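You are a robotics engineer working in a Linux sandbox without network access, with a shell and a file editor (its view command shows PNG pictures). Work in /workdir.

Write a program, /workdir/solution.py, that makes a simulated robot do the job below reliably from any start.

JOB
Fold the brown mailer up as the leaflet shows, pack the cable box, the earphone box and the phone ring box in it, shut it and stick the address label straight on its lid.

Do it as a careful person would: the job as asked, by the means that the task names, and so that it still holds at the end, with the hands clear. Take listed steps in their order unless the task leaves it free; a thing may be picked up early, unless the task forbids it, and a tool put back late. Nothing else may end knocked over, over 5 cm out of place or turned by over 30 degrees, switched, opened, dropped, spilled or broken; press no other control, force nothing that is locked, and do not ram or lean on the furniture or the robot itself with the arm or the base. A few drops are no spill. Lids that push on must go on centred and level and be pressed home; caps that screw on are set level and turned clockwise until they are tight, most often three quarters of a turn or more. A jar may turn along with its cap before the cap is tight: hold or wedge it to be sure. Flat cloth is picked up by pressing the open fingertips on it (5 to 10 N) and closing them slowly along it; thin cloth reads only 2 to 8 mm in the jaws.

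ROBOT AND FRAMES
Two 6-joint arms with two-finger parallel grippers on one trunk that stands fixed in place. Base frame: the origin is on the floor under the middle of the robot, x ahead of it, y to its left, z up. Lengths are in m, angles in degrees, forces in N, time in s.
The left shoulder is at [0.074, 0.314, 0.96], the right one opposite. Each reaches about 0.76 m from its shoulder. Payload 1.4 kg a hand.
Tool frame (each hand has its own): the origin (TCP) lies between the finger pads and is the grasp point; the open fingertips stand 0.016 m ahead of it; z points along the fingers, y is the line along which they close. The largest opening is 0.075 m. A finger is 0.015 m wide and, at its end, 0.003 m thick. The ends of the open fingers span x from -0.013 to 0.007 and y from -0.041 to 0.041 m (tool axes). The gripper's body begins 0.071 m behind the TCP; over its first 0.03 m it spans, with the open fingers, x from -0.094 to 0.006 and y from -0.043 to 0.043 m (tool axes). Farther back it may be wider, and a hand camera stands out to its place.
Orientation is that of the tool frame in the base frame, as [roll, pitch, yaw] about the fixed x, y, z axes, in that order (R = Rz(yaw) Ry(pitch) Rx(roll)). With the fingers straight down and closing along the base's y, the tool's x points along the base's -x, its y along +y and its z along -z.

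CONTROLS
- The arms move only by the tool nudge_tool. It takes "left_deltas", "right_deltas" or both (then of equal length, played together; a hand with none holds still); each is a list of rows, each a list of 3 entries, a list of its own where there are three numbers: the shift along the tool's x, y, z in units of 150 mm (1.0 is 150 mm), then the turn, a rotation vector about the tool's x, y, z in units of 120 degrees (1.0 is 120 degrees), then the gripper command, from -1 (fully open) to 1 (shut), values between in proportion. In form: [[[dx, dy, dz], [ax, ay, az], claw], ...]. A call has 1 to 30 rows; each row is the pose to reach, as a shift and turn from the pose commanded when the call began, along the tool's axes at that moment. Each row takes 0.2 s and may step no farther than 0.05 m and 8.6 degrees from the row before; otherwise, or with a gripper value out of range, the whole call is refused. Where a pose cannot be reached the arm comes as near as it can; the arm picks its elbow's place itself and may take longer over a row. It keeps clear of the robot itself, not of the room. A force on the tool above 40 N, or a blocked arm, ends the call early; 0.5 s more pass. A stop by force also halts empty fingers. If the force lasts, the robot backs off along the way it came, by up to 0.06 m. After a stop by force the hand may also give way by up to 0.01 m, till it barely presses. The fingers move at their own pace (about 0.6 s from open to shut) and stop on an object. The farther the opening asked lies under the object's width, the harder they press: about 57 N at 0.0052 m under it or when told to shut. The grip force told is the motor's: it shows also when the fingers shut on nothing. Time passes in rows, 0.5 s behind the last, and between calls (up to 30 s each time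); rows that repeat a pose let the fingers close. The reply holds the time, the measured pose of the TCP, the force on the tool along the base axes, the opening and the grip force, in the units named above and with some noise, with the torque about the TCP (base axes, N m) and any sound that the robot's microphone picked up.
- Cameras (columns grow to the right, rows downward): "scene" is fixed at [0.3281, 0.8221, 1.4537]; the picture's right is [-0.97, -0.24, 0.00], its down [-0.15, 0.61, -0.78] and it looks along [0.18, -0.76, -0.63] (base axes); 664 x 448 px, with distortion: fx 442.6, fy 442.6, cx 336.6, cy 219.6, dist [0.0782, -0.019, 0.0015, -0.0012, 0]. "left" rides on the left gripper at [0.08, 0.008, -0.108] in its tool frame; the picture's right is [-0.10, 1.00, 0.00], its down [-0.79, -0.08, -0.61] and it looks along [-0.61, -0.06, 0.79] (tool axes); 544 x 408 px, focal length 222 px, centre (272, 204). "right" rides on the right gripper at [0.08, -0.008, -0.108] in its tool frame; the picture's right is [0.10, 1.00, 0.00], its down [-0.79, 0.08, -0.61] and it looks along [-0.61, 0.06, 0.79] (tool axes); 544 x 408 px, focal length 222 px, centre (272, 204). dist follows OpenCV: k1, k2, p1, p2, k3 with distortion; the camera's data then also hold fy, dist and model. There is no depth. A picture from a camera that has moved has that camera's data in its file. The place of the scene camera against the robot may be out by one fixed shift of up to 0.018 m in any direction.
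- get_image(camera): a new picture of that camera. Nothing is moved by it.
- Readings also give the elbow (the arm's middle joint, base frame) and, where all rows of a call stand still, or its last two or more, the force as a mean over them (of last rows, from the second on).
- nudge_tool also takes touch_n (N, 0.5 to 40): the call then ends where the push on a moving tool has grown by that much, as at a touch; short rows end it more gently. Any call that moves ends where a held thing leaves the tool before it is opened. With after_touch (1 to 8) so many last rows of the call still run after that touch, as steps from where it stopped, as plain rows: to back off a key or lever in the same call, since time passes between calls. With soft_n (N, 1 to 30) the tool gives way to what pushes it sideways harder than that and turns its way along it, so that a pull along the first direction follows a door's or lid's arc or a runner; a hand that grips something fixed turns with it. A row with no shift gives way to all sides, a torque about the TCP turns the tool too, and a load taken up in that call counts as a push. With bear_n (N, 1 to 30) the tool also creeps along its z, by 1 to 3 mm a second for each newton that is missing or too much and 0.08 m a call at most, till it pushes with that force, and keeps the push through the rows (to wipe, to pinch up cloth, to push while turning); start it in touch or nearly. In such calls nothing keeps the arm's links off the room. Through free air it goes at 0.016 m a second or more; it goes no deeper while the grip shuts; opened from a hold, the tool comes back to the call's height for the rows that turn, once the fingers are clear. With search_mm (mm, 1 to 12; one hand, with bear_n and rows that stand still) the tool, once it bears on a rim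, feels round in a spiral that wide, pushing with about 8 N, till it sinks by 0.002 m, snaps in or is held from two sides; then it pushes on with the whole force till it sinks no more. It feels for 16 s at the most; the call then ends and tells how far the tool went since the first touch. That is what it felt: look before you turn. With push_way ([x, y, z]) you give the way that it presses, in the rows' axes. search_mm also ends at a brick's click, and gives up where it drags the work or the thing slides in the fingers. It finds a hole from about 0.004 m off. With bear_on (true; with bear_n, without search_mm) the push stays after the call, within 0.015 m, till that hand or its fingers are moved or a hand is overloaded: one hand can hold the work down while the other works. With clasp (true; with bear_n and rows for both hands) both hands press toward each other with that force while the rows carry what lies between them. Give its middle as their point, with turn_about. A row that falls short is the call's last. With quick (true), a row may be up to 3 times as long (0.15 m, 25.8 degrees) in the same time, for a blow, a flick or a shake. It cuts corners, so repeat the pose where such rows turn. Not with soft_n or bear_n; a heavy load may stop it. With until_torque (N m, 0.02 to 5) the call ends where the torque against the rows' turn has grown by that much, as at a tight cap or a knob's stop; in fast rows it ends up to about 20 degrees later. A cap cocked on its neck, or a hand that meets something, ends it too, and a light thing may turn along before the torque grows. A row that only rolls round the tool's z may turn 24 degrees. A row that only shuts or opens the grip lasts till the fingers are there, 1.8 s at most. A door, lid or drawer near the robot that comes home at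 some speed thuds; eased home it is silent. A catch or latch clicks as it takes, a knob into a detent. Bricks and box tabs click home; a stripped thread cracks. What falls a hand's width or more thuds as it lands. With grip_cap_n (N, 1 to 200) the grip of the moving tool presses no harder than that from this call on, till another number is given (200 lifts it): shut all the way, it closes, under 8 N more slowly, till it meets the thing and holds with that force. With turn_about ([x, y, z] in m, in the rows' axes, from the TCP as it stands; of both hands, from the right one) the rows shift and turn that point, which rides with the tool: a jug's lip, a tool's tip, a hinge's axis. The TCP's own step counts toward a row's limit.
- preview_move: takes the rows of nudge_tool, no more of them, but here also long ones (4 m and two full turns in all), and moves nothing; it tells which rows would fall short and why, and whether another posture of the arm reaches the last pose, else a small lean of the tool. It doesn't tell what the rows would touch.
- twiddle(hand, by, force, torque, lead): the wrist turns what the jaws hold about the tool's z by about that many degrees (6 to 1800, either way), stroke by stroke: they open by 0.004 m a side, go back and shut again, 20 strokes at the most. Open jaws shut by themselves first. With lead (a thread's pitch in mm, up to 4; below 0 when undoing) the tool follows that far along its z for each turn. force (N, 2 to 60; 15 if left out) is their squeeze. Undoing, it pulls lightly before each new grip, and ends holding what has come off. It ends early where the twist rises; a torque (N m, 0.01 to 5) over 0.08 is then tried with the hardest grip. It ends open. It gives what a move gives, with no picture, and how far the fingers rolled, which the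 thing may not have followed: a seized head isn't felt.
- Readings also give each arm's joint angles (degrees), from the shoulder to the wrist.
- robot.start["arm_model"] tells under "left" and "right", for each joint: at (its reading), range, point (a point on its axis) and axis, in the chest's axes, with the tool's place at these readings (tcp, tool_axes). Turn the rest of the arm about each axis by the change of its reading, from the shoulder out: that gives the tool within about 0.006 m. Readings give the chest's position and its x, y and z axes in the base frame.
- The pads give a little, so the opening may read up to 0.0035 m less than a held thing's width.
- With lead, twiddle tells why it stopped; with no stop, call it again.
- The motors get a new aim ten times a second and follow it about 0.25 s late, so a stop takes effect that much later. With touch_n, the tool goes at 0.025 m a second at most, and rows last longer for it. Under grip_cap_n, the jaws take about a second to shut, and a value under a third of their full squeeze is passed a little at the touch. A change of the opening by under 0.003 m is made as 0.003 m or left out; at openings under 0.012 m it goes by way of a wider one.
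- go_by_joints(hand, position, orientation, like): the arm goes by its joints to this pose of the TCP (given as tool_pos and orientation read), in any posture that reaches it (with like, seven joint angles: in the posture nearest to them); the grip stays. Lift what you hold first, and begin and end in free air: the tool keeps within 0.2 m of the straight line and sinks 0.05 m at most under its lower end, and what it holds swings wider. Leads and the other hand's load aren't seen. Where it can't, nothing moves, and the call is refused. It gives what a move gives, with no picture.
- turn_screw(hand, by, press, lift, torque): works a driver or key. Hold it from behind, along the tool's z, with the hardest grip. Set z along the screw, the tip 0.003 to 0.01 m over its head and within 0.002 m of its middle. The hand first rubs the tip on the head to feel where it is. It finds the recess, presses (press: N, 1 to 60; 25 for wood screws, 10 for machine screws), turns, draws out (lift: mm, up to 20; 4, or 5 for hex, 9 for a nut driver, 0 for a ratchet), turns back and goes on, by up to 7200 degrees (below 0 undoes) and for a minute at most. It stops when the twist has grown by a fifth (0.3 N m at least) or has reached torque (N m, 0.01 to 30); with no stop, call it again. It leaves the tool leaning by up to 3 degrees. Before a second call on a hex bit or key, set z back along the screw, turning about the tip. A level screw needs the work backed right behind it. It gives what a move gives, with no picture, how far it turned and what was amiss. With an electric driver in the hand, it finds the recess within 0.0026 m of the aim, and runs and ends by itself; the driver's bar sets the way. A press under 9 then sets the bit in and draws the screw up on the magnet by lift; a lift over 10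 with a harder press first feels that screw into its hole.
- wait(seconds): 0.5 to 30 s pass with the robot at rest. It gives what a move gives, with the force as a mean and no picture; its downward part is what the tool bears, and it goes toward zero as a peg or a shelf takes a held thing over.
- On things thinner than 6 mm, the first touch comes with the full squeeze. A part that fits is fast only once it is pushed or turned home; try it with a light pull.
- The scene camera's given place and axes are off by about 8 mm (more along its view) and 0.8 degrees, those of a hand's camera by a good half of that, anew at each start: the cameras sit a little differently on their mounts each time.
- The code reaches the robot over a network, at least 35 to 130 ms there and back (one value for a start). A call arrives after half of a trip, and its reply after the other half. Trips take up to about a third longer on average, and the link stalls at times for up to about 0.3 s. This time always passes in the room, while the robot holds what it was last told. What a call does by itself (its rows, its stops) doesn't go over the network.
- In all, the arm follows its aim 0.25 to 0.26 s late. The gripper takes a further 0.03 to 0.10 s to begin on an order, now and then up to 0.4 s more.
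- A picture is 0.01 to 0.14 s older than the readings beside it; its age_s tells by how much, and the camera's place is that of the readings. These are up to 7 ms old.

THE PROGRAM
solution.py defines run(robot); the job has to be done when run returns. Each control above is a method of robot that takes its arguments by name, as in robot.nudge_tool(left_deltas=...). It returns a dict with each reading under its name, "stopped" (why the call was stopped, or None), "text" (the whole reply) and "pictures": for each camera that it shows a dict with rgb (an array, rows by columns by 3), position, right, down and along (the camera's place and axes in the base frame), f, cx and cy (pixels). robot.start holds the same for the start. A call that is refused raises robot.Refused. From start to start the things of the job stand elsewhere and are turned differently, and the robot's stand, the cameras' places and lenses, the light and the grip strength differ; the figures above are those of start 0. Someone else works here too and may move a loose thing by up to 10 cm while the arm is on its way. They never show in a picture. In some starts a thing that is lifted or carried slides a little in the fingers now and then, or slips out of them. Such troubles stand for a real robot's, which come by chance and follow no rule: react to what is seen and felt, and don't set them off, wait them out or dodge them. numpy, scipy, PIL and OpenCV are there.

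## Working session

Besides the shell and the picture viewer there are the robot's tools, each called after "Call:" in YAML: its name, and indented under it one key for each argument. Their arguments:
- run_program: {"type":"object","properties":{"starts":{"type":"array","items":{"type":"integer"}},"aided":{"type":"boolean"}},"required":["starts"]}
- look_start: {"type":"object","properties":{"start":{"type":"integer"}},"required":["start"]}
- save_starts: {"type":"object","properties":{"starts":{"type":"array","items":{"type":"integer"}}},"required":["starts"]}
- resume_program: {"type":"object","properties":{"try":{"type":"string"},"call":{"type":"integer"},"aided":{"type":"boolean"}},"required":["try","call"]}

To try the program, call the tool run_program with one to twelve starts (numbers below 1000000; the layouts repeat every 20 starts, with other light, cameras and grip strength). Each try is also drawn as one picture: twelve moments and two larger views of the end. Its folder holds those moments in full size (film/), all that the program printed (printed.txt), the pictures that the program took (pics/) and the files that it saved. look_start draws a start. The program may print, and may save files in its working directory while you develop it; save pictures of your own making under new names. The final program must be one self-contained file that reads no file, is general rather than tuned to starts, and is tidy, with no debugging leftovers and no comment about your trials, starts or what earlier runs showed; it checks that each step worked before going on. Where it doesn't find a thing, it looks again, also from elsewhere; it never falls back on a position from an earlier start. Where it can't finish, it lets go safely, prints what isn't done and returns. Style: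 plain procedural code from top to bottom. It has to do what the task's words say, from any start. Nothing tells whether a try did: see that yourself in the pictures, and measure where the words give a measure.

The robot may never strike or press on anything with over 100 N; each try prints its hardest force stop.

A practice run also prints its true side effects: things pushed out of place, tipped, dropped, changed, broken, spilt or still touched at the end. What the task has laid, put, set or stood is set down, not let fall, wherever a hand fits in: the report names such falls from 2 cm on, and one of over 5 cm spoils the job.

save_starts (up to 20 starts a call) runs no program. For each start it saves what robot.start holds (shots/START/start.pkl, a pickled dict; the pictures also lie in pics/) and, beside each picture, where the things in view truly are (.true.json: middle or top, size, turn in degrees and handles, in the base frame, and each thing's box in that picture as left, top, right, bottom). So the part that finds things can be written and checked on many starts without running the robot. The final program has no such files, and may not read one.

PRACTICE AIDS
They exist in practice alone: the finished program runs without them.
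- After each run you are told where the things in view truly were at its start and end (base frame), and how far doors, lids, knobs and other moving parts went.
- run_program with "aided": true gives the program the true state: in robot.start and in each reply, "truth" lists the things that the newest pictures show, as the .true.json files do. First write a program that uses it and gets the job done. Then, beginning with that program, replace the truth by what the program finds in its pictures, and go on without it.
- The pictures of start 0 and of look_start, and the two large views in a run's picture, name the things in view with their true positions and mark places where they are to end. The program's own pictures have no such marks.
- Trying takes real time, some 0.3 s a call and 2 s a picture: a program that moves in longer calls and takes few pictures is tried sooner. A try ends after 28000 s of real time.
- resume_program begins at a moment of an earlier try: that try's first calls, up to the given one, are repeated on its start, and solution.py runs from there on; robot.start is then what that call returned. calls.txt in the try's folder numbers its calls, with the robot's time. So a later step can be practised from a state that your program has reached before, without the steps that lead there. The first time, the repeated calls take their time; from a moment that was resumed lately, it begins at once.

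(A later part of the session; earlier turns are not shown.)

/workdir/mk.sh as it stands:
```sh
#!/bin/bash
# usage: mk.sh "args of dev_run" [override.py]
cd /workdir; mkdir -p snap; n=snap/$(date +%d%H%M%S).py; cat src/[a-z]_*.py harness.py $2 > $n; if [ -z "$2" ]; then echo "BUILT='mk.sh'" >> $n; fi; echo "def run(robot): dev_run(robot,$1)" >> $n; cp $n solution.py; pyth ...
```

```bash
cd /workdir/src; cat f_walls.py g_pack.py
```

```text
"## Getting ready"
def calibrate():
    """Learn the cameras' and joints' errors from the fingers and from the flat mailer."""
    park(*HANDS,width=75); views=pictures(*CAMERAS)
    for view in views[:2]:
        first=S.robot.start['pictures'][view.camera]['rgb']
        S.mounts[view.camera]=find_mount(view.camera,view.picture|{'rgb':np.maximum(view.picture['rgb'],first)})
    for view in views: learn_wood(view)
    result=locate('mailer','right',lambda more:find_blank(views+more[:1])); adopt(result); work_at(*result.x[:3])
    for spot,heading,pitch,lean in(((150,-20,130),30,15,0),((170,50,120),75,35,0),((140,20,110),0,12,35)):
        place=S.place; work_at(np.clip(place[0],330,400),place[1],-90)
        aims={h:[aim(h,np.multiply(spot,(s,1,1)),hand(heading*s,pitch,lean*s))] for h,s in SIDE.items()}
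        work_at(*place); move(aims,step=45); look()
    park(*HANDS)
def note_obstacle(name,frames,*span): S.obstacles[name]=blocks(span,origin=frames[1][0],R=frames[0][0])
def survey():
    """Find what stands round the mailer."""
    S.obstacles={}
    note_obstacle('feeder',standing(locate('label','right',find_label).x),-62,62,-40,105,-75,3)
    note_obstacle('tray',standing(locate('tray','left',find_tray).x),-127,127,-77,77,0,21)
    note_obstacle('leaflet',leaning(locate('leaflet','right',find_leaflet).x),-212,212,-5,300,-30,3)
    park(*HANDS); look()
def clearance(points,place):
    """How far points of the mailer are from the other things when it stands at this place."""
    return point_gap(points@rot(Z,place[2]).T+[*place[:2],TABLE_TOP],joined(*S.obstacles.values()))
def clear_place(xs,ys,yaws,fold,hardest,*shunned):
    """The place with the most room for the mailer and for the hardest aims of the next steps."""
    points,now=sheet(S.fold|fold),S.place
    def margins(place):
        work_at(*place); found=[1.5*clearance(points,place),30-abs(place[0]-xs[0])/6-abs(place[2]+90)/2,40-abs(place[1])/10]
        found+=[point_gap(mailer_points(),shape)/2 for shape in shunned]
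        return found+[min(room(h,goal,goal.width or 0)) for h,goal in hardest()] if found[0]>0 else[found[0]-99]
    place=best(itertools.product(xs,ys,yaws),margins); work_at(*now)
    return np.array(place,float)
def drag(goal):
    """Slide the flat mailer to a place under two fingers."""
    start=S.place
    def margins(option):
        (x,y),heading,pitch=option; found=[x]
        for place in(goal,start):
            work_at(*place); aims={h:aim(h,(x*s,y,3),hand(heading*s,pitch),force=-8*Z) for h,s in SIDE.items()}
            found+=room('left',aims['left'],0)+room('right',aims['right'],0,[arm_blocks('left',*aims['left'].pose,0)])
        return found
    (x,y),heading,pitch=best(itertools.product(((100,10),(100,75),(100,165)),(20,45,70),(10,20,30)),margins); work_at(*start)
    def both(height,**push): return {h:[aim(h,(x*s,y,height),hand(heading*s,pitch),0,**push)] for h,s in SIDE.items()}
    move(both(90),step=40); look()
    if np.linalg.norm(S.place-start)>8: return
    move(both(12),step=40); move(both(3,force=-8*Z),step=4)
    start=S.place; poses={h:where(h) for h in HANDS}; paths={h:[] for h in HANDS}
    routes=[start+(goal-start)*np.linspace(1/8,1,8)[:,None]**power for power in itertools.product((1,.5,2),repeat=3)]; points=sheet(S.fold)
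    for place in best(routes,lambda route:[min(clearance(points,place),15) for place in route]):
        last=S.place; work_at(*place)
        for h,(p,R) in poses.items():
            way=8*(np.r_[place[:2]-last[:2],0]+(rot(Z,place[2])-rot(Z,last[2]))@p)@work_frame()[1]
            paths[h].append(aim(h,p,R,force=4.5*way/(np.linalg.norm(way)+3)-8*Z))
    move(paths,step=12); move({h:[aim(h,where(h)[0]+up*Z,where(h)[1]) for up in(3,100)] for h in HANDS},step=25); look()
def square_up():
    def hardest(): return [('right',goal) for goal in(aim('right',(88,228,2),hand(0,17,50)),aim('right',(50,228,10),hand(0,25,8),60),under_flap(136,1),over_flap(30,220))]
    goal=clear_place(range(335,270,-10),range(-120,120,10),(-90,-100,-110),{},hardest)
    for _ in range(5):
        if(abs(S.place-goal)<(8,8,3)).all(): break
        drag(goal)
    require((abs(S.place-goal)<(15,15,6)).all(),'the mailer does not lie square'); park(*HANDS)
"## Back and front walls"
def lifted(angle):
    """The folds when the flap is pushed up and the back wall follows."""
    return {'back':angle,'lid':min(9,.55*angle),'flap':0}
def under_flap(angle,push):
    return touch('right','flap',(45,228),lifted(angle) if push else{'back':angle},hand(0,np.clip(20-angle/5,-5,20),50),push,drag=-push*X)
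def lift_flap():
    """Raise the flap off the table by the friction of one finger against its edge."""
    h,tip,squeeze='right',fingertip(-1,60),-5.5*X
    if S.fold['back']>5: return
    def at_edge(angle,pitch,force,lift=0,level=1.5):
        p=on('flap',72.5,228,fold=lifted(angle))
        return aim(h,p+(level-1.5)*Z,hand(0,pitch+min(angle,22),8),60,tip,force+lift*unit(np.cross(X,p-[0,51.5,1.5])))
    pitch=best(range(10,31,5),lambda pitch:room(h,at_edge(0,pitch,squeeze),60)[:1]+[60-pitch]); R=hand(0,pitch,8)
    pin('left',[(x,38,75) for x in(-45,-65,-90)],30,-squeeze[:2]/2,[at_edge(angle,pitch,squeeze) for angle in(0,30)],[lifted(30)],-500,60,[0])
    go(h,aim(h,(80,228,55),R,60,tip),step=40); look(); trim=settle(h,np.array([80,228,12.]),R,60,tip)*[1,1,0]
    go(h,aim(h,trim+[80,228,-4],R,60,tip),step=4); edge=np.array([72.5,228,where(h,tip)[0][2]]); give=compliance(h,edge,R,tip)[2]
    go(h,aim(h,edge,R,60,tip,squeeze-Z*(give@squeeze+3)/give[2]),step=8); go(h,at_edge(0,pitch,squeeze,0,edge[2]),step=5)
    go(h,*[at_edge(angle,pitch,squeeze,.5,edge[2]) for angle in range(5,31,5)],step=25); rest(10)
    go(h,at_edge(30,pitch,5*X)); unpin('left'); go(h,aim(h,(170,205,110),hand(0,17,50),0)); look({'back':9,'lid':0},{'back':0})
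    require(S.fold['back']>5,'the flap did not come up')
def push_flap():
    """Reach under the flap and push it up."""
    if S.fold['back']>28: return
    lift_flap(); h='right'; angle=S.fold['back']; p=on('flap',0,228)*[1,1,0]+2*Z; R=hand(0,20-angle/5,50); go(h,aim(h,p+[100,0,70],R,0))
    pin('left',[(-65,y,56) for y in(0,-15)],22,(0,1),[under_flap(a,1) for a in(50,78)],[lifted(80)])
    go(h,aim(h,p+88*X,R),aim(h,p+48*X,R),step=12); go(h,*[under_flap(a,1) for a in np.linspace(angle+12,78,6)],step=25); rest(10)
    go(h,*[under_flap(a,0) for a in(60,45,28)],step=22); unpin('left'); look({'back':40},{'back':angle})
    require(S.fold['back']>28,'the back wall did not come up')
def pin_side(path,folds): pin('left',[(-175,5,75),(-190,5,75),(-194,13,56)],23,(0,.5),path,[lifted(angle) for angle in(90,110,125,137)]+folds,headings=[90])
def fold_back():
    if S.fold['back']>66: return
    h='right'; angle=S.fold['back']; pin_side([under_flap(136,1)],[])
    go(h,under_flap(angle-20,0)); go(h,*[under_flap(a,1) for a in np.linspace(angle,136,7)]); rest(15)
    go(h,*[under_flap(a,0) for a in(115,90,62)],step=25); p,R=where(h); go(h,aim(h,p+70*X,R)); unpin('left'); park('left')
    look({'back':78},{'back':angle}); require(S.fold['back']>66,'the back wall does not stand')
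def over_flap(angle,spot,away=0):
    return touch('right','flap',(0,spot),{'back':angle,'lid':0},hand(0,np.interp(angle,(35,85),(28,18)),20),0,60,away=away,face=-1)
def rock():
    """Tip the mailer onto its back wall, so that the front wall sticks up."""
    h='right'; angle=S.fold['back']+.7*S.fold['lid']
    go(h,aim(h,(120,-20,225),hand(0,14,25),60),over_flap(angle+8,262,35),over_flap(angle+8,241,5))
    go(h,*[over_flap(a,np.interp(a,(30,angle),(220,238))) for a in np.linspace(angle,30,6)],step=12)
    go(h,aim(h,where(h)[0]+[60,0,100],hand(0,28,25)),aim(h,(150,0,250),hand(60,20))); look({'rock':angle-6},{'rock':0})
    require(S.fold['rock']>55,'the mailer did not tip over')
def fold_front():
    """Hold the front wall and bring the base down again, which folds the wall."""
    h='right'
    if S.fold['front']>35 and not S.fold['rock']: return
    if S.fold['rock']<55: rock()
    take_wall(h); go(h,holding(h,{'rock':58}),step=15); start=S.place; goal=clear_place((392,385),range(-120,120,10),(-90,-100),{'rock':0,'front':100},lambda:[(h,under_flap(130,1)),*side_aims('left')]); path=[]
    for tilt,angle,t in((50,14,0),(40,32,.1),(30,48,.35),(20,64,.6),(10,80,.85),(0,100,1)):
        work_at(*start+t*(goal-start)); path.append(holding(h,{'rock':tilt,'front':angle},-1.5*Z))
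    go(h,*path,step=12); rest(3); S.fold['rock']=0; look({'front':100})
    require(S.fold['front']>75,'the front wall did not fold')
def press_back():
    """Crease the back wall far over, so that it stands upright afterward."""
    h='right'; angle=S.fold['back']-10; R=hand(30,0,30)
    down=[touch(h,name,(30,spot),{'back':a},R,push,drag=-.4*push*rot(X,a)@Y) for name,spot,a,push in(('flap',228,128,1),('lid',180,129,1),('lid',135,130,1.2),('back',90,131,2))]
    go(h,aim(h,(160,20,170),hand(0,15,40),0),aim(h,on('flap',45,228,fold={'back':angle})+[70,8,0],hand(0,10,50)),under_flap(angle,0))
    go(h,*[under_flap(a,1) for a in np.linspace(angle+12,120,5)]); go(h,*down,step=15)
    go(h,*[touch(h,'back',(30,96),{'back':a},R,push) for a,push in((140,6),(150,14),(156,22))],step=8); rest(25)
    go(h,*down[::-1],*[under_flap(a,0) for a in(115,95,80)],step=25); p,R=where(h); go(h,aim(h,p+80*X,R))
    look({'back':98,'lid':3,'front':49,'left back ear':-44,'right back ear':-44},{'left back ear':-15,'right back ear':-15})
    go(h,aim(h,p+[140,0,20],R),aim(h,(175,-20,170),hand(0,15,40)))
def press_walls():
    pin_side([under_flap(130,1),wall_grip('right',0)],[lifted(155)])
    if S.grips: free_wall('right'); look({'front':S.fold['front']})
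    if S.fold['back']<89: press_back()
    unpin('left'); go('left',aim('left',(-150,-20,150),hand(-45,25))); look({'front':S.fold['front']})
    require(S.fold['back']>87 and S.fold['front']>38,'the front and back walls do not stand')
"## Side walls"
"# How a hand is turned as it sweeps an ear in, as (ear's angle, heading, pitch, lean)."
EAR_SWEEPS={'back':np.array([(-44,0,5,48),(0,0,8,48),(45,10,32,45),(90,28,32,45),(130,15,38,42),(160,0,38,40)]),'front':np.array([(0,-30,15,30),(45,-18,28,33),(90,0,30,28),(140,0,26,14)])}
def side_aims(h):
    s=SIDE[h]
    return [(h,aim(h,p,R)) for p,R in(((225*s,-8,15),hand(0,10,48*s)),((125*s,100,60),hand(0,5,48*s)),((80*s,106,25),hand(0,5,48*s)),((125*s,-60,35),hand(30*s,15,30*s)))]+[(h,aim(h,(85*s,-5,20),hand(0,33),10,force=-20*Z))]
def steady(h,front):
    """Hold the front wall with this hand alone, at the given angle."""
    take_wall(h); free_wall(OTHER[h]); go(h,holding(h,{'front':front},-2*Z)); S.fold['front']=front
def carry(h,goal):
    go(h,holding(h,{'up':6})); work_at(*goal); go(h,holding(h,{'up':6}),holding(h,{},-2*Z),step=15); look()
def fold_ear(h,end):
    s=SIDE[h]; name='%s %s ear'%(h,end); sweep=EAR_SWEEPS[end]; spot=(114*s,75 if end=='back' else -81)
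    def R(a):
        heading,pitch,lean=[np.interp(a,sweep[:,0],column) for column in sweep.T[1:]]
        return hand(-heading*s,pitch,lean*s)
    def ear(a,push,away=0): return touch(h,name,spot,{name:a},R(a),push,away=away)
    go(h,aim(h,on(name,*spot)+[85*s,0,70],R(S.fold[name]),0),step=25); look(); angle=S.fold[name]
    go(h,ear(angle,0,12),step=25); angles=[*np.linspace(angle+10,166,12)]+[130,100,80,100,120,135,150,166]*(end=='front')
    go(h,*[ear(a,np.interp(a,(90,160),(2,4))) for a in angles],step=12); rest(10)
    go(h,*[ear(a,0) for a in(130,100,75)],step=15); p,R=where(h); go(h,aim(h,p+[45*s,-15,70],R)); look({name:100,'back':80},{name:angle,'back':S.fold['back']},{name:60})
def fold_ears(h):
    steady(OTHER[h],82 if h=='left' else 90)
    if h=='right': park(h); carry('left',clear_place((385,378),range(0,190,10),(-90,-100),{},lambda:side_aims(h)))
    for end in('back','front'):
        name='%s %s ear'%(h,end)
        for _ in range(2):
            if S.fold[name]<80: fold_ear(h,end)
        require(S.fold[name]>=80,'the %s does not stay in'%name)
def crease_side(h):
    """Roll the box toward a side wall, which the table then bends up."""
    o,s,name=OTHER[h],SIDE[h],h+' outer'; front=82 if h=='left' else 90
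    if S.fold[name]>12: return
    park(h); steady(o,front)
    go(o,*[holding(o,{'roll':a*s},-1.5*Z) for a in(10,20,30,40)],step=12); rest(10)
    go(o,*[holding(o,{'roll':a*s,'front':front if a else 91},-2*Z) for a in(28,15,0)],step=15); S.fold['front']=90
    go(h,aim(h,(225*s,-8,115),hand(0,10,48*s),0),step=40); look({name:22},{name:3})
    require(S.fold[name]>12,'the %s side did not come up'%h)
def lift_side(h):
    """Stand a side wall up from below, and turn its inner wall over the ears with the finger that is farther in."""
    s,outer,top,inner=SIDE[h],h+' outer',h+' top',h+' inner'; angle=S.fold[outer]; x,_,z=on(inner,187*s,-8)
    def R(a): return hand(0,np.interp(a,(20,70),(10,33)),s*np.interp(a,(20,90),(48,20)))
    go(h,*[aim(h,(x+out*s,-8,height),R(angle),0) for out,height in((42,z+90),(42,max(z-22,6)),(0,max(z-22,6)))],step=25)
    stages=[(a,0) for a in np.linspace(angle+8,55,4)]+[(61,14),(67,25),(73,36),(78,46),(83,56),(88,66)]
    go(h,*[touch(h,inner,(187*s,-8),{outer:a},R(a),1,width,fingertip(s,width)) for a,width in stages],step=15)
    go(h,*[touch(h,inner,(187*s,-5),{outer:90,top:.7*a,inner:.3*a},R(90),2.5,66,fingertip(s,66)) for a in(10,25,40,60,80,95)],step=10)
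def right_side(h):
    """Stand up a side wall that has sprung open after it was rolled, with the finger that is farther out."""
    s,outer=SIDE[h],h+' outer'; tip=fingertip(-s,66); angle=S.fold[outer]
    def R(a): return hand(0,np.interp(a,(20,70),(10,33)),48*s)
    def wall(a,push): return touch(h,outer,(130*s,-5),{outer:a},R(a),push,66,tip)
    go(h,*[aim(h,(x*s,-5,z),R(angle),66,tip) for x,z in((130,120),(185,90),(165,42))],wall(angle-12,0),step=25)
    go(h,*[wall(a,1.5) for a in np.linspace(angle,90,4)],step=12)
def pinch_side(h):
    """Press the inner wall down and pinch it against the outer one."""
    s=SIDE[h]; down=((55,55,41,4),(62,48,32,5),(63,36,29,5),(62,22,29,4),(62,16,29,3))
    go(h,*[aim(h,(x*s,-5,z),hand(0,33,s*np.interp(z,(25,52),(0,20))),width,fingertip(s,width),(-s,0,-push)) for x,z,width,push in down for _ in range(2)],step=6)
    go(h,*[aim(h,((90-width/2)*s,-5,z),hand(0,33),width,force=-push*Z) for width,z,push in((22,17,1),(16,19,0),(0,22,0),(0,22,0)) for _ in range(2)])
def seat_tabs(h):
    """Slide down the double wall with a light pinch until its tabs click into the base."""
    s,R=SIDE[h],hand(0,33); p=np.array([85*s,-5,22])
    for width in(8.5,8,8.9):
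        if S.clicked or opening(h)<6: break
        go(h,*[aim(h,spot,R,14) for spot in(where(h)[0],p+6*Z,p+6*Z)]); go(h,*[aim(h,p+6*Z,R,width)]*3); go(h,aim(h,p,R,force=-16*Z),step=6)
        dbg(print('   pinch %.1f %.0f'%(opening(h),S.reading[h+'_finger_force']),where(h)[0].round()))
    p=where(h)[0]; go(h,aim(h,p,R),*[aim(h,p,R,40)]*2); go(h,aim(h,(80*s,-15,90),hand(0,28,10*s)))
def press_side(h):
    s=SIDE[h]; R=hand(0,25,45*s); go(h,aim(h,(76*s,-10,75),R,0))
    for push in(3,8): go(h,aim(h,(76*s,-10,54),R,force=-push*Z),step=6); rest(1)
    go(h,aim(h,(90*s,-10,90),R))
def roll_side(h):
    """Roll a side wall over the ears until its tabs lock in the base, and press it home."""
    s,names=SIDE[h],[h+' '+name for name in('outer','top','inner','back ear','front ear')]; steady(OTHER[h],90)
    locked,*loose=[dict(zip(names,angles)) for angles in((90,84,95,90,90),(52,48,65,90,90),(50,25,73,90,90),(15,80,10,103,103),(45,5,5,103,103))]
    expected,pressed={name:S.fold[name] for name in names},False
    for turn in range(8):
        look(expected,*loose); expected=locked; outer,top,inner=[S.fold[name] for name in names[:3]]; stands=outer>82 and top+inner>130
        if turn==7 or stands and pressed and S.clicked: break
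        if not stands: S.clicked=False; (lift_side if top+inner<45 else right_side)(h); pinch_side(h); seat_tabs(h)
        elif pressed: go(h,*[aim(h,(85*s,-5,z),hand(0,33),24) for z in(90,90,28)],step=15); seat_tabs(h)
        else: press_side(h)
        pressed=stands and not pressed
    require(stands,'the %s side wall did not lock'%h); S.locked|=locked
"## Packing"
"# Each box: its colour, its size, whether it is taken by its ends, how far ahead of the fingers its middle is, its place in the mailer and the hand's pitch there."
ITEMS={'cable box':(blue_mask,(80,40,16),False,0,(-38,8),34),'earphone box':(white_mask,(62,42,17),True,7,(23,28),42),'phone ring box':(orange_mask,(50,40,16),True,3,(23,-11),24)}
def shift_box(goal):
    """Carry the open box to a place by its front wall."""
    if(abs(S.place-goal)>(14,20,6)).any(): park('right'); take_wall('left'); carry('left',goal)
    free_wall('left'); park(*HANDS); look()
def ready_box():
    """Stand the box where it can be packed, far enough from the tray for the hand to work there."""
    def hardest(): return [('left',aim('left',(23,y,8),hand(0,pitch),width)) for y,pitch,width in((-14,28,56),(12,42,68))]+[('left',wall_grip('left',50,back)) for back in(0,75)]
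    centres,axes,halves=S.obstacles['tray']
    shift_box(clear_place((385,400),range(-80,80,10),(-90,-100,-110),{},hardest,(centres,axes,halves+[70,70,250])))
def pick(name):
    """Take a box with the left hand; returns its middle and its axes in the tool frame."""
    h='left'; mask,size,ends,ahead,_,wanted=ITEMS[name]; width=size[not ends]; card=mailer_points()
    found=locate(name,h,lambda views:find_block(views,mask,size,4,range(190,700,9),range(0,620,9),range(0,180,15))).x
    def margins(option):
        work_at(*found[:2],option[0]); R=hand(0,option[1])
        aims=[aim(h,p+up,R) for up in(0*Z,30*Z-50*R[:,2],90*Z-50*R[:,2])]
        return [min(*room(h,goal,width+20)[:2],point_gap(card,arm_blocks(h,*goal.pose,width+20))) for goal in aims]+[60-2*abs(option[1]-wanted)]
    for _ in range(4):
        p=np.array([0,-ahead,found[3]+6])
        yaw,pitch=best([(found[2]+turn-90*ends,pitch) for turn in(-90,90) for pitch in range(wanted-20,38,5)],margins)
        work_at(*found[:2],yaw); R=hand(0,pitch); high=aim(h,p+30*Z-50*R[:,2],R,min(width+24,75))
        go(h,high,step=40); go(h,aim(h,p+30*Z,R),step=20)
        result=find_block(pictures(h,'scene'),mask,size,4,around(found[0],108,9),around(found[1],108,9),range(0,180,15),found)
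        dbg(judge_thing(name,result))
        require(result.good,'the %s was not seen from close by'%name); adopt(result)
        change=result.x-found; change[2]=(change[2]+90)%180-90; found=found+change
        if np.linalg.norm(change[:3])<10: break
        go(h,high)
    work_at(*found[:2],yaw+change[2]); p[2]=found[3]+6; trim=settle(h,p+20*Z,R); go(h,aim(h,p+trim*[1,1,0],R),step=8)
    go(h,*[aim(h,p+trim*[1,1,0],R,0)]*2,grip_cap_n=12); tool,axes=where(h,0*Z)
    require(abs(opening(h)-width+1)<4,'the %s is not between the fingers'%name)
    way=[aim(h,p+up,R) for up in(0*Z,30*Z,80*Z-40*R[:,2])]; S.way_back[h]=way[::-1]; go(h,*way[1:],step=25)
    return ((found[3]+size[2]/2)*Z-tool)@axes*[1,0,1],axes.T@rot(Z,90*(not ends))
def pack(name):
    h='left'; mask,size,ends,_,(x,y),pitch=ITEMS[name]; width=size[not ends]; home=S.place
    if not S.load or opening(h)<width-6:
        S.load=None; S.way_back.clear()
        if name in S.tried and is_packed(name): return
        S.tried.add(name)
        try: S.load=pick(name)
        finally: work_at(*home)
    R=hand(0,pitch,-4*np.sign(x)*(y>0)); side=aim(h,(-230,-30,130),hand(0,20))
    go(h,side,aim(h,(x,-30,125),R),step=40); require(opening(h)>width-6,'the %s slipped out'%name); look()
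    middle,axes=held_block(h,pictures(h),mask,size,*S.load); p=np.array([x,y,4+abs(R@axes)[2]@size/2])
    go(h,aim(h,p+70*Z-10*Y,R,tip=middle),step=20); go(h,*[aim(h,p+step,R,tip=middle) for step in((0,-10,17),(0,-2,3),(0,0,0))],step=10)
    require(opening(h)>width-6,'the %s slipped out'%name); S.load=None; S.way_back.clear()
    go(h,*[aim(h,p+step,R,width+6,middle) for step in((0,0,0),(0,0,0),(0,0,20),(0,-30-y,110))],step=20,grip_cap_n=200); look()
    require(is_packed(name),'the %s does not lie in its place'%name); go(h,side,step=40)
def is_packed(name):
    mask,size,ends,_,spot,_=ITEMS[name]; origin,frame=work_frame(); wanted=np.r_[(origin+frame@[*spot,0])[:2],S.place[2]+90*(not ends),3]
    result=fit_thing(pictures('left','scene'),mask,block_shape(*size),standing,wanted,[5,5,6,1],(18,10,6))
    dbg(judge_thing(name,result))
    return result.found>=8 and(abs(result.x-wanted)<(12,12,20,6)).all()
```

```bash
cd /workdir/src; cat h_lid.py i_run.py; cat ../harness.py; cat ../ed.py; cat ../rr.sh; ls ../runs | tail -30
```

```text
"## Lid"
def on_lid_edge(h,z=1.5,spot=152): return on('lid',61*SIDE[h],spot,z),hand(90*SIDE[h],65)
def ready_lid():
    """Stand the box where its lid can be worked from both sides."""
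    def hardest():
        aims=[('right',aim('right',(20,70,200),hand(90,45),60,fingertip(1,60)))]
        for h,s in SIDE.items():
            p,R=on_lid_edge(h); aims+=[(h,aim(h,p-90*R[:,2],R,50)),(h,aim(h,p,hand(90*s,72),60))]
        return aims
    shift_box(clear_place((385,400),range(30,80,10),(-90,-100,-80),{},hardest))
def hold_lid(h):
    if h in S.grips: return
    s=SIDE[h]; p,R=on_lid_edge(h); go(h,aim(h,(200*s,20,140),hand(60*s,40),50),aim(h,p-88*R[:,2],R)); look()
    p,R=on_lid_edge(h); go(h,aim(h,p,R),step=15); go(h,*[aim(h,p,R,0)]*3)
    require(1.2<opening(h)<6,'the lid is not between the fingers'); note_grip(h,'lid')
def swing(h,name,finger,tip,angle,end,push,most,stride):
    """Fold a panel of the lid; the push follows how far the finger trails, and the other hand pushes back."""
    parent,point,axis,_=PANELS[name]; hinge,axis=on(parent,*point),frames_at({})[parent][0]@axis
    o=OTHER[h]; hold,hold_axes=where(o); reached=angle; origin,frame=work_frame()
    for _ in range(20):
        angle=min(angle+stride,max(reached+2*stride,angle),end); goal=finger(angle,push); p=(goal.pose[0]+goal.pose[1]@tip-origin)@frame
        force=-.7*push*frames_at({name:angle})[name][0][:,2]*[1,1,0]
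        move({h:[goal],o:[aim(o,hold,hold_axes,force=force,moment=np.cross(p-hold,force))]},step=12)
        (now,axes),(other,other_axes)=where(h,tip),where(o)
        wanted,got=np.cross(axis,p-hinge),np.cross(axis,hold+hold_axes@other_axes.T@(now-other)-hinge)
        lag=np.arctan2(np.cross(got,wanted)@axis,wanted@got); reached=angle-np.degrees(lag)
        push=np.clip(push+(.6 if lag>0 else .1)*lag*np.linalg.norm(wanted)**3/(wanted@compliance(h,p,axes,tip)@wanted),0,most)
        if angle==end and reached>end-15: break
    return aim(o,hold,hold_axes)
def fold_flap():
    """Break the flap's crease with a short, hard stroke, and then swing the flap over."""
    h,R,tip='right',hand(90,45),fingertip(1,60); hold_lid('left')
    def finger(a,push,away=0): return touch(h,'flap',(20,246),{'flap':a},R,push,60,tip,away,.2*push*frames_at({'flap':a})['flap'][0][:,1])
    go(h,aim(h,(180,20,170),hand(60,30),60,tip),aim(h,(160,78,195),R,60,tip)); look()
    for end,push in[(42,10)]*int(S.fold['flap']<8)+[(102,6)]*2:
        angle=S.fold['flap']
        if angle>55: break
        go(h,aim(h,(160,78,195),R,60,tip),finger(angle,0,16)); go(h,finger(angle+8,3),step=12); calm=swing(h,'flap',finger,tip,angle+8,end,push,16,17); rest(5)
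        move({h:[finger(.88*end,4),finger(.74*end,1),finger(.57*end,0),finger(.5*end,0,20)],'left':[calm]},step=12); go(h,aim(h,(160,50,200),R,60,tip),step=25)
        look({'flap':.6*end},{'flap':.3*end})
    require(S.fold['flap']>55,'the flap does not stay folded')
def let_go(h):
    """Release whatever part of the mailer the hand holds."""
    if h not in S.grips or S.grips[h][0]=='front': return free_wall(h)
    del S.grips[h]; s,name=SIDE[h],h+' wing'; p,R=where(h); axes=frames_at({})['lid'][0]
    if S.fold[name]<120: go(h,*[aim(h,p,R,40)]*2,aim(h,p-88*R[:,2],R),step=20)
    else: go(h,*[aim(h,p,R,25)]*2,aim(h,p+axes@[15*s,4,10],R,60),aim(h,p+axes@[72*s,42,10],R),step=10); S.fold[name]=103
def fold_wing(h):
    """Swing a wing round and pinch it against the lid; the hand keeps that hold."""
    s,name=SIDE[h],h+' wing'; tip=fingertip(s,60)
    (hold_lid if S.fold[OTHER[h]+' wing']<40 or OTHER[h] in S.grips else take_wall)(OTHER[h]); let_go(h)
    def R(a): return hand(90*s,np.interp(a,(40,120),(52,70)))
    def finger(a,push,away=0): return touch(h,name,(112*s,158),{name:a},R(a),push,60,tip,away)
    go(h,aim(h,(170*s,75,135),R(0),60,tip)); look(); angle=S.fold[name]
    go(h,finger(angle,0,12)); calm=swing(h,name,finger,tip,angle,135,3.5,10,23); p,axes=on_lid_edge(h,3,164 if h=='left' else 152)
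    move({h:[aim(h,p-s*width/6*X,axes,width) for width in(45,30,30,18,18,0,0,0)],OTHER[h]:[calm]},step=10)
    require(3.2<opening(h)<8,'the %s is not pinched against the lid'%name); S.fold[name]=175; note_grip(h,'lid'); look()
def tuck_lid():
    """Bring the lid down with the wings inside the walls, and push the flap in behind the front wall."""
    h,o='left','right'; let_go(o); p,R=where(h); hinge=on('lid',0,109.3); angle=S.fold['lid']; pusher=hand(58,62)
    def lid(a,push=0):
        turn=rot(X,a-angle); q=hinge+turn@(p-hinge); force=-.8*push*Y
        moment=min(a/20,1)*250*X+np.cross(hinge-q,-5*Z)*X+np.cross(on('flap',0,240,fold={'lid':a,'flap':112})-q,force)
        return aim(h,q,turn@R,force=force-5*Z,moment=moment)
    def flap(a,bend,push,away=0): return touch(o,'flap',(0,np.interp(a,(52,67),(246,234))),{'lid':a,'flap':bend},pusher,push,away=away)
    def margins(place):
        work_at(*place)
        return [slack(h,*goal.command) for goal in(lid(51),lid(67),lid(67,6.5))]
    start=S.place; goal=np.array(best([(max(405,start[0]),start[1],yaw) for yaw in range(-122,-80,3)],margins)); path=[]
    for a in(5,15,25,35,44,51): work_at(*start+(goal-start)*a/51); path.append(lid(a))
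    go(h,*path,step=10); S.fold['lid']=51; go(o,aim(o,(150,-80,140),hand(70,40),0),aim(o,(35,-85,125),pusher)); go(o,flap(51,S.fold['flap'],0,10),step=12)
    for a,bend,push in((51,75,2),(51,88,4.5),(51,100,5.5),(51,110,6),(52,120,6),(56,120,6),(60,120,6.5),(64,118,6.5),(67,115,6.5)):
        move({h:[lid(a,push)],o:[flap(a,bend,push)]},step=6)
    move({h:[lid(67)],o:[flap(67,100,0,14)]},step=6); go(o,aim(o,(20,-60,125),hand(65,55)),step=12); look({'lid':67,'flap':102},{'flap':64})
    require(S.fold['flap']>82,'the flap is not behind the front wall')
def shut_lid():
    h,o,R='right','left',hand(70,45)
    def lid(a,push,away=0,drag=0): return touch(h,'lid',(5,190),{'lid':a},R,push,away=away,drag=drag)
    if o in S.grips:
        tuck_lid(); go(h,lid(S.fold['lid'],0,20),lid(S.fold['lid'],3.5,drag=X),step=12)
        p,axes=where(o); p=p-8*frames_at({})['lid'][0][:,2]; del S.grips[o]; S.fold['left wing']=103
        go(o,*[aim(o,p,axes,30)]*2,aim(o,p-25*axes[:,2],axes),aim(o,(-115,-5,98),rot(X,50)@hand(-90,55)),step=8); go(o,aim(o,(-170,-5,120),hand(-80,35)))
        look({'lid':72,'flap':100},{'lid':52,'flap':60})
    else: go(h,aim(h,(120,-20,170),R,0),lid(S.fold['lid'],0,20))
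    require(S.fold['lid']>60 and S.fold['flap']>80,'the flap is not behind the front wall')
    for a,push in((74,4),(80,4.5),(86,5),(90,7),(90,12)): go(h,lid(max(a,S.fold['lid']),push),step=6)
    rest(3); go(h,lid(90,0),aim(h,where(h)[0]+[30,0,80],R),step=10); rest(5); look({'lid':90,'flap':90},{'lid':70},{'lid':52,'flap':60})
    require(S.fold['lid']+S.fold['back']>175,'the lid does not stay shut')
"## Label"
LABEL=(56,78,1)
"# The fingers' place on the label, and the label's place on the lid."
LABEL_GRIP=np.array([6,-30,0])
LABEL_SPOT=np.array([15,2,61])
def flat_grip(tilt):
    """Orientation of a hand that pinches a level sheet from the front right."""
    z=rot(Z,130)@rot(Y,tilt)@X; x=unit(np.cross(Z,z))
    return np.array([x,np.cross(z,x),z]).T
def take_label():
    h,back='right',rot(Z,-50)@X; found=locate('label',h,find_label).x; p=LABEL_GRIP+77*Z
    for _ in range(3):
        work_at(*found[:3]); go(h,aim(h,p+45*back+70*Z,hand(40,25),50,PAD),step=35)
        result=find_block(pictures(h,'scene'),label_mask,LABEL,74,around(found[0],108,9),around(found[1],108,9),around(-90,30,15),found)
        dbg(judge_thing('label',result))
        require(result.good,'the label was not seen from close by'); adopt(result); moved=np.linalg.norm(result.x-found)>12; found=result.x
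        if not moved: break
    work_at(*found[:3]); R=flat_grip(best((22,25,28),lambda tilt:room(h,aim(h,p+34*back,flat_grip(tilt),50,PAD),50)[:2]+[60-2*tilt]))
    go(h,aim(h,p+38*back+10*Z,R,50,PAD),step=35); trim=settle(h,p+34*back,R,50,PAD)
    go(h,aim(h,p+trim,R,50,PAD),step=10); go(h,*[aim(h,p+trim,R,width,PAD) for width in(30,15,0,0)])
    way=[aim(h,p+up,R,0,PAD) for up in(0*Z,12*Z,(0,-15,35),(0,-30,80))]; go(h,way[1],step=4); go(h,*way[2:],step=12)
    require(opening(h)>.12,'the label is not between the fingers'); S.way_back[h]=way[::-1]
def lay_label():
    """Bring the label down on the lid, hold it there with the other hand and draw the fingers out."""
    h,o,finger='right','left',hand(-90,43); p=LABEL_SPOT+LABEL_GRIP; flat=flat_grip(0)
    tilt=best(range(14,30,2),lambda tilt:room(h,aim(h,p+6*Z,flat_grip(tilt),0,PAD),14)[:2]+[112-3*tilt])
    move({h:[aim(h,p+step,flat_grip(tilt),0,PAD) for step in((110,0,110),(0,0,55))],o:[aim(o,(-110,10,130),finger,0)]}); look()
    require(opening(h)>.12,'the label slipped out'); middle,axes=held_block(h,pictures('scene'),label_mask,LABEL,PAD-LABEL_GRIP@flat,flat.T)
    "# A slanting label turns as it falls flat."
    turn=rot(Z,-tilt**2/130)@(flat@axes).T; R,back=turn@flat_grip(tilt),turn@rot(Z,-50)@X; p=LABEL_SPOT+turn@flat@(PAD-middle)
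    dbg(print('   tilt',tilt))
    for height in(30,21,14,8): trim=settle(h,p+height*Z-back*(height-8)/8,R,0,PAD)
    spot=LABEL_SPOT+[-12,20,0]; p=p+trim+14*Z; go(o,aim(o,spot+15*Z,finger),step=25); go(o,aim(o,spot,finger,force=-6*Z),step=4)
    S.way_back.clear(); S.labelled=True; go(h,*[aim(h,p,R,14,PAD)]*2); go(h,aim(h,p+32*back+3*Z,R,14,PAD),step=4)
    go(h,aim(h,p+32*back+[60,20,50],R,14,PAD),step=20); go(o,aim(o,spot+12*Z,finger),step=8)
def stick_label():
    o,finger,home='left',hand(-90,43),S.place
    if not S.labelled:
        try:
            if not S.way_back or opening('right')<.12: S.way_back.clear(); take_label()
        finally: work_at(*home)
        lay_label()
    for x,y in((15,25),(15,0),(-15,-5),(-15,-28),(15,-28)):
        spot=LABEL_SPOT+[x,y,0]; go(o,aim(o,spot+12*Z,finger,0),step=20); go(o,aim(o,spot,finger,force=-5*Z),aim(o,spot+12*Z,finger),step=6)
    park('right'); go(o,aim(o,(-60,0,140),finger),step=25); look(); origin,frame=work_frame(); wanted=np.r_[(origin+frame@LABEL_SPOT)[:2],S.place[2],59]
    result=fit_thing(pictures(*CAMERAS),label_mask,block_shape(*LABEL),standing,wanted,[5,5,5,1],(18,10,6))
    dbg(print('   label off',(result.x-wanted).round(),result.found,result.missed))
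    require(result.good and(abs(result.x-wanted)<(15,15,8,5)).all(),'the label does not lie straight on the lid')
    require(S.fold['lid']+S.fold['back']>175,'the lid does not stay shut'); park(*HANDS)
"## The job"
STEPS=[(calibrate,),(survey,),(square_up,),(lift_flap,),(push_flap,),(fold_back,),(fold_front,),(press_walls,),*[(step,h) for h in HANDS for step in(fold_ears,crease_side,roll_side)],(ready_box,),*[(pack,name) for name in ITEMS],(ready_lid,),(fold_flap,),(fold_wing,'right'),(fold_wing,'left'),(shut_lid,),(stick_label,)]
def begin(robot):
    vars(S).update(robot=robot,reading=robot.start,aims={},clicked=False,grips={},locked={},load=None,way_back={},labelled=False,tried=set(),stirred=set(),fold=dict.fromkeys(FOLDS,0),mounts={},wood={},obstacles={})
    S.errors={camera:np.zeros(6) for camera in CAMERAS}; S.usual=np.zeros(18); S.doubt=np.diag(np.r_[[1.2]*12,[8]*3,[.7]*3]**2); work_at(0,0,0)
    for h in HANDS: stand_still(h)
def back_away(h):
    """Draw a hand back along its fingers and up; a box in the left hand stays in it."""
    p,R=where(h); width=S.aims[h].width if opening(h)<1 or h=='left' and S.load else min(opening(h)+14,75)
    def path(way):
        back=p-way*R[:,2]; up=np.maximum(back,(-999,-999,110)); s=SIDE[h]; out=np.maximum(up*[s,1,1],(180,-999,160))*[s,1,1]
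        return [aim(h,spot,R,width) for spot in(p,p,back,up,out)]
    go(h,*path(best((60,40,20,0),lambda way:[min(room(h,goal,width)[:2]) for goal in path(way)]+[5+way/10])),step=20)
def withdraw():
    """Let go of the mailer and take both hands away from it."""
    for h in HANDS[::-1]:
        try:
            let_go(h)
            if where(h)[0][2]<200 or abs(where(h)[0][0])<180: back_away(h)
        except Trouble as trouble: print('The %s hand did not get clear: %s.'%(h,trouble))
    park(*HANDS)
    dbg(print('   sync',*[(S.aims[h].command[0]-read_pose(h,S.reading)[0]).round() for h in HANDS]))
def attempt(step,*arguments):
    """Do a step; where it does not work, stand back, see how things are and try again."""
    for tries in range(1,4):
        try:
            if tries>1:
                withdraw()
                if S.place.any(): look(lost=True)
            return step(*arguments)
        except Trouble as trouble:
            print('%s, try %d: %s.'%(step.__name__,tries,trouble))
            dbg(snag(trouble))
    raise Trouble('%s did not work'%step.__name__)
def give_up():
    """Put back what is in the hands and stand clear."""
    try:
        withdraw()
        for h,way in S.way_back.items():
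            go(h,*way,step=15); width=min(opening(h)+14,75)
            go(h,*[SimpleNamespace(**vars(goal)|{'width':width}) for goal in(way[-1],*way[::-1])],step=15); park(h)
    except Trouble as trouble: print('The hands did not get clear: %s.'%trouble)
def run(robot):
    begin(robot)
    for k,step in enumerate(STEPS):
        try: attempt(*step)
        except Trouble:
            give_up(); print('Not done:',', '.join(' '.join([job.__name__.replace('_',' '),*parts]) for job,*parts in STEPS[k:]))
            return
    print('The mailer is folded, packed, shut and labelled.')
# development hooks: truth comparison, saving of state and pictures
import glob,pickle,os,sys,time,traceback
np.set_printoptions(precision=1,suppress=True,linewidth=200)
D=SimpleNamespace(n=0,truth={},shots=[],step=0,key=None,tag='')
TRUE={'front wall':'front','back wall':'back','lid':'lid','tuck flap':'flap'}
for _h in HANDS:
    for _a,_b in(('front ear','front ear'),('back ear','back ear'),('outer wall','outer'),('wall top','top'),('inner wall','inner'),('lid wing','wing')): TRUE[_h+' '+_a]=_h+' '+_b
_print=print
def print(*a,**k):
    if 'mk.sh' in globals().get('BUILT',''):
        with open('log.txt','a') as f: _print(*a,file=f)
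        if str(a[0]).startswith(('TROUBLE','real','Not done')): _print(*a)
    else: _print(*a,**k)
def short(n): return n if ' ' not in n else ''.join(w[0] for w in n.split())
def dbg(*a): pass
def audit(*a): pass
def note(name,r):
    D.n+=1
    if name in('nudge_tool','wait'):
        f=sys._getframe(2)
        while f.f_code.co_name in('go','move','rest','settle','_rest'): f=f.f_back
        T=getattr(D,'trace',None)
        if T is None: T=D.trace=open('trace.txt','w',1)
        try: _print(D.n,'%s:%d'%(f.f_code.co_name,f.f_lineno),*['%s %s F%s w%.1f'%(h[0],where(h)[0].round().astype(int),(np.array(r[h+'_ft_force'])@work_frame()[1]).round().astype(int),opening(h)) for h in HANDS],file=T)
        except Exception: pass
    if r.get('heard'): print('   heard',r['heard'])
    if r.get('stopped'): print('   stop',r['stopped'][:70])
    new={TRUE.get(t['name'][13:],t['name']):dict(t,t=D.n) for t in r.get('truth',[])}; D.truth.update(new)
    if 'brown mailer' in new and new['brown mailer']['tilt']<2:
        b=new['brown mailer']
        for n,kids,e in(('back',('lid','left back ear','right back ear'),Y),('front',('left front ear','right front ear'),-Y),('left outer',('left top',),-X),('right outer',('right top',),X)):
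            k=next((k for k in kids if k in new),None)
            if n not in new and k:
                p=(np.array(new[k]['pivot'])-b['centre'])@rot(Z,b['yaw'])*1000; D.truth[n]=dict(t=D.n,now=(np.degrees(np.arctan2(p[2],p@e-(51.5 if e[1] else 88.3)))+90)%360-90)
def state(): return pickle.loads(pickle.dumps({k:v for k,v in vars(S).items() if k not in('robot','clues','reading')}))
def keep(views):
    f=sys._getframe(2); chain=[]
    while f and f.f_code.co_name not in('run','attempt') and len(chain)<3: chain.append(f.f_code.co_name); f=f.f_back
    D.tag='<'.join(chain)
    D.shots.append(dict(tag=D.tag,n=D.n,pics={v.camera:v.picture for v in views},read={k:v for k,v in S.reading.items() if k not in('pictures','truth','text')},truth=dict(D.truth),S=state(),args={k:v for k,v in sys._getframe(2).f_locals.items() if k in('expected','others')}))
def true_place(T):
    b=T['brown mailer']; pose=np.r_[np.array(b['centre'][:2])*1000,b['yaw']]
    if b['tilt']>30: pose[:2]+=(rot(Z,b['yaw'])@Y)[:2]*51.5*(np.cos(np.radians(b['tilt']))-1)
    return pose,b['tilt']
def verdict(result,T,n):
    out=['%d/%d'%(result.found,result.missed)]; fold=dict(zip(FOLDS,result.x[3:]))
    if 'brown mailer' not in T: return out+[result.x[:3].round(),*['%s=%.0f'%(short(k),v) for k,v in fold.items() if abs(v)>8]]
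    pose,tilt=true_place(T); out+=[pose.round().astype(int),'e',(result.x[:3]-pose).round().astype(int)]
    if tilt>1: out.append('tilt=%.0f(%+.0f)'%(tilt,fold['rock']-tilt))
    for k in HINGES:
        if k in T and T[k]['t']>n-4:
            d=fold[k]-T[k]['now']; old=D.__dict__.setdefault('shown',{})
            o=old.get(k,(0,0))
            if abs(d-o[1])>(12 if k[-3:] in('top','ner') else 5) or abs(T[k]['now']-o[0])>5: out.append('%s=%.0f(%+.0f)'%(short(k),T[k]['now'],d)); old[k]=T[k]['now'],d
    return out
def judge(result,views):
    v=verdict(result,D.truth,D.n); key=np.r_[v[1],v[3]] if len(v)>3 and isinstance(v[2],str) and v[2]=='e' else None; last=getattr(D,'last',None)
    if key is None or last is None or len(v)>4 or abs(key-last).max()>4 or not result.good or result.missed>.15*result.found: print(' ',len(D.shots)-1,D.tag[5:].split('<')[0],*v,'' if result.good else 'BAD'); D.last=key
def judge_thing(name,result):
    t=D.truth.get({'label':'address label','mailer':'brown mailer'}.get(name,name)); x=result.x[:3]
    e=x-[t['centre'][0]*1000,t['centre'][1]*1000,t['yaw']] if t else 0*x; e[2]=(e[2]+90)%180-90
    print(' ',len(D.shots)-1,name,'%d/%d'%(result.found,result.missed),result.x[:4].round().astype(int),*(['e',e.round().astype(int),'tilt',t['tilt']] if t else []),'' if result.good else 'BAD')
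def judge_held(name,result): print(' ',len(D.shots)-1,'held',name,'%d/%d'%(result.found,result.missed),result.x)
def peek(tag=''):
    views=pictures('scene'); T=D.truth
    if 'brown mailer' in T:
        pose,tilt=true_place(T); print('   peek',len(D.shots)-1,tag,pose.round().astype(int),'z%.0f tilt %.0f'%(T['brown mailer']['centre'][2]*1000,tilt),*['%s=%.0f'%(short(k),T[k]['now']) for k in HINGES if k in T and T[k]['t']==D.n and abs(T[k]['now']-S.fold[k])>11])
_rest=rest
def rest(t):
    _rest(t)
    if t>=4 and 'brown mailer' in D.truth: peek(sys._getframe(1).f_code.co_name)
def snag(e): print('   snag',['%s:%d'%(f.name,f.lineno) for f in traceback.extract_tb(e.__traceback__)][1:5]); peek('snag')
def checkpoint(k,name):
    call('wait',seconds=.5); D.step=k; print('== %d %s call %d t %.0f'%(k,name,D.n,S.reading['clock']))
    pickle.dump((state(),D.n,k,D.truth),open('/workdir/st/n_%.2f_%.0f_%.0f.pkl'%(S.reading['clock'],*1000*np.array(S.reading['chest position'][:2])),'wb'))
def restore(robot):
    begin(robot); note('start',robot.start); D.n=0
    if robot.start['clock']<.4: return 0
    def off(f): 
        a=pickle.load(open(f,'rb'))[0]['aims']
        return sum(np.linalg.norm(a[h].pose[0]-read_pose(h,robot.start)[0]) for h in HANDS)
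    fs=[f for f in glob.glob('/workdir/st/n_*.pkl') if abs(float(f.split('_')[1])-robot.start['clock'])<.26]
    f=min(fs,key=lambda f:abs(float(f.split('_')[1])-robot.start['clock'])*100+off(f)); st,D.n,k,D.truth=pickle.load(open(f,'rb')); vars(S).update(st); print('resumed',f)
    return k
def dev_run(robot,last=99,retry=False):
    first=restore(robot); t0=time.time()
    try:
        for k,(step,*a) in enumerate(STEPS):
            if first<=k<=last: checkpoint(k,' '.join([step.__name__,*a])); attempt(step,*a) if retry else step(*a)
        checkpoint(min(last+1,len(STEPS)),'end')
    except Trouble as e: print('TROUBLE',D.step,e,[f.name for f in traceback.extract_tb(e.__traceback__)][1:5]); pictures(*CAMERAS); give_up()
    finally: pickle.dump(D.shots,open('shots.pkl','wb')); print('real %.0f s, began %s'%(time.time()-t0,time.strftime('%H:%M:%S',time.gmtime(t0))))
def ed(p,*pairs):
    p='/workdir/'+(p if p.endswith('.py') else __import__('glob').glob('/workdir/src/%s_*.py'%p)[0][9:]); s=open(p).read()
    for a,b in zip(pairs[::2],pairs[1::2]):
        assert s.count(a)==1,(s.count(a),a); s=s.replace(a,b)
    open(p,'w').write(s)
#!/bin/bash
cd /workdir; export OMP_NUM_THREADS=1 OPENBLAS_NUM_THREADS=1
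python3 reh.py $1 0 1 2 3 4 5 6 7 8 9 $2 $3 > r1.txt & python3 reh.py $1 10 11 12 13 14 15 16 17 18 19 $2 $3 > r2.txt; wait; cat r1.txt r2.txt | cut -c1-200 | grep -v "^   .*: $"
090_start14
090_start3
091_start10
091_start14
091_start3
092_start1
092_start10
092_start12
092_start14
092_start15
092_start18
092_start2
092_start4
092_start6
092_start9
093_start20
093_start21
093_start22
093_start23
093_start25
093_start26
093_start27
093_start28
093_start30
093_start32
093_start35
093_start38
094_start32
095_start32
096_start32
```

```bash
cd /workdir; for s in 25 27; do echo "== $s"; grep -n -A14 "== 4 " runs/093_start$s/log.txt | cut -c1-170; grep -E "push_flap|pin:" runs/093_start$s/trace.txt | head -24 | cut -c1-150; done
```

```text
== 25
14:== 4 push_flap call 132 t 114
15-   stop stopped (left hand): the force on the tool passed its limit at 40 N (t
16-   peek 18 push_flap [ 277   26 -118] z753 tilt 1 back=55
17-  19 push_flap 83/13 [ 281   28 -115] e [3 0 1] back=33(+1) 
18-== 5 fold_back call 154 t 139
19-   peek 20 fold_back [ 290   49 -152] z760 tilt 5
20-  21 fold_back 114/1 [ 282   98 -152] e [2 0 0] back=65(+0) 
21-fold_back, try 1: the back wall does not stand.
22-   snag ['fold_back:692', 'require:369']
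23-   peek 22 snag [ 282   98 -152] z752 tilt 0
24-   edged right hand would fall short: row 12 (row 12: the arm would meet the robot's body; short by 0.01 m and 0.0 degr
25-   edged right hand would fall short: row 12 (row 12: the arm would meet the robot's body; short by 0.005 m and 0.0 deg
26-   sync [-14.  -3.  11.] [-2.  1.  2.]
27-fold_back, try 2: left hand would fall short: row 15 (row 15: joint 6 at its end (1 is at the shoulder); short by 0.008 m and 4.0 degrees; no clear posture reaches the
28-   snag ['fold_back:689', 'pin_side:686', 'pin:566', 'go:456']
99 pin:566 l [-91  36  12] F[0 0 0] w74.7 r [326 -51 234] F[0 0 0] w0.0
101 pin:566 l [-93  34   4] F[-1 -2  4] w74.5 r [326 -51 234] F[0 0 0] w0.0
103 pin:567 l [-92  28   0] F[ 0  1 28] w74.5 r [326 -50 234] F[1 0 0] w0.0
126 unpin:569 l [-94  22  82] F[ 0  1 -1] w74.7 r [ 76 194 103] F[1 0 0] w59.8
134 push_flap:681 l [-93  15  78] F[0 1 0] w74.7 r [ 99 227  72] F[ 0  3 -1] w0.0
136 pin:566 l [-64 -16  18] F[0 0 0] w55.7 r [ 99 227  71] F[0 0 0] w0.0
138 pin:566 l [-67 -19   6] F[-2 -4  8] w55.4 r [ 99 227  71] F[0 1 0] w0.0
140 pin:567 l [-72 -23   3] F[ 0 -1 23] w55.4 r [ 99 227  71] F[-1 -1  0] w0.0
142 push_flap:683 l [-72 -23   3] F[ 1 -2 21] w55.4 r [ 56 226   2] F[ 4 -3  2] w0.0
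144 push_flap:683 l [-73 -22   4] F[ 0 -3 20] w55.4 r [ 47  83 170] F[2 3 0] w0.0
145 push_flap:683 l [-64 -18   9] F[ 1 -1  1] w55.7 r [ 49  86 167] F[ 0  0 -1] w0.0
148 push_flap:684 l [-67 -17   8] F[0 0 0] w55.7 r [ 58 239  32] F[ 0 -3 -1] w0.0
150 unpin:569 l [-71   8 135] F[ 0  0 -1] w55.7 r [ 58 239  32] F[ 0 -1  0] w0.0
156 pin:566 l [-169   60   50] F[ 0 -1  1] w74.7 r [-31 302  33] F[1 0 0] w0.0
158 pin:566 l [-165   57   33] F[-2  2 -1] w74.7 r [-31 302  33] F[ 0 -1  1] w0.0
160 pin:567 l [-147   79   30] F[ 0 -1  0] w74.7 r [-31 302  33] F[ 1 -1  0] w0.0
172 unpin:569 l [-160  105  154] F[0 0 0] w74.7 r [120 171 132] F[-1  0  0] w0.0
== 27
13:== 4 push_flap call 102 t 89
14-   stop stopped (left hand): the force on the tool passed its limit at 40 N (t
15-   peek 14 push_flap [ 262   65 -115] z754 tilt 2 back=54
16-  15 push_flap 120/8 [ 266   68 -111] e [ 5 -1  0] back=32(-0) 
17-== 5 fold_back call 124 t 114
18-   peek 16 fold_back [ 241  105 -126] z752 tilt 0
19-  17 fold_back 200/7 [ 241  105 -126] e [5 0 0] 
20-fold_back, try 1: the back wall does not stand.
21-   snag ['fold_back:692', 'require:369']
22-   peek 18 snag [ 241  105 -126] z752 tilt 0
23-   sync [-12.  -4.   6.] [ 2. -0.  2.]
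24-fold_back, try 2: left hand would fall short: row 13, 14 (row 13: joint 6 at its end (1 is at the shoulder); short by 0.006 m and 4.0 degrees; another posture of the a
25-   snag ['fold_back:689', 'pin_side:686', 'pin:566', 'go:456']
26-   peek 20 snag [ 241  105 -126] z752 tilt 0
27-   sync [-12.  -4.   5.] [0. 0. 0.]
67 pin:566 l [-89  38  16] F[0 1 1] w74.8 r [363 -50 232] F[ 0  1 -1] w0.0
69 pin:566 l [-91  34   6] F[-1  0  5] w74.8 r [363 -49 232] F[ 0 -1 -1] w0.0
71 pin:567 l [-92  28   1] F[ 0  0 29] w74.8 r [363 -49 232] F[ 0 -1  0] w0.0
96 unpin:569 l [-91  18  82] F[0 0 0] w74.8 r [ 80 194  97] F[ 0 -1  0] w59.7
104 push_flap:681 l [-92  14  78] F[ 1  1 -1] w74.8 r [101 225  74] F[ 0 -2  0] w0.0
106 pin:566 l [-65 -13  17] F[ 1 -1  0] w55.9 r [102 226  74] F[1 0 0] w0.0
108 pin:566 l [-68 -18   6] F[-1 -1  8] w55.6 r [101 226  74] F[ 0 -1  0] w0.0
110 pin:567 l [-73 -19   4] F[ 0  1 22] w55.6 r [101 226  74] F[1 0 0] w0.0
112 push_flap:683 l [-74 -21   3] F[ 1  1 20] w55.6 r [ 54 227   4] F[2 1 1] w0.0
114 push_flap:683 l [-74 -20   3] F[ 1  0 20] w55.9 r [ 48  83 168] F[2 5 0] w0.0
115 push_flap:683 l [-65 -15  10] F[ 0  0 -1] w55.9 r [ 50  84 166] F[0 0 0] w0.0
118 push_flap:684 l [-68 -15   8] F[0 0 0] w55.9 r [ 59 237  29] F[ 1 -3  1] w0.0
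120 unpin:569 l [-74  11 126] F[0 0 0] w55.9 r [ 58 238  30] F[ 0 -1  1] w0.0
126 pin:566 l [-167   54   42] F[-1  1  1] w74.8 r [-17 307  31] F[ 1 -1  1] w0.0
128 pin:566 l [-166   53   25] F[0 0 0] w74.8 r [-17 307  31] F[-1 -1  0] w0.0
130 pin:567 l [-152   74   19] F[ 0 -2  0] w74.8 r [-17 307  31] F[1 0 0] w0.0
142 unpin:569 l [-165  104  132] F[ 1  0 -1] w74.8 r [126 168 132] F[-1  1  0] w0.0
```

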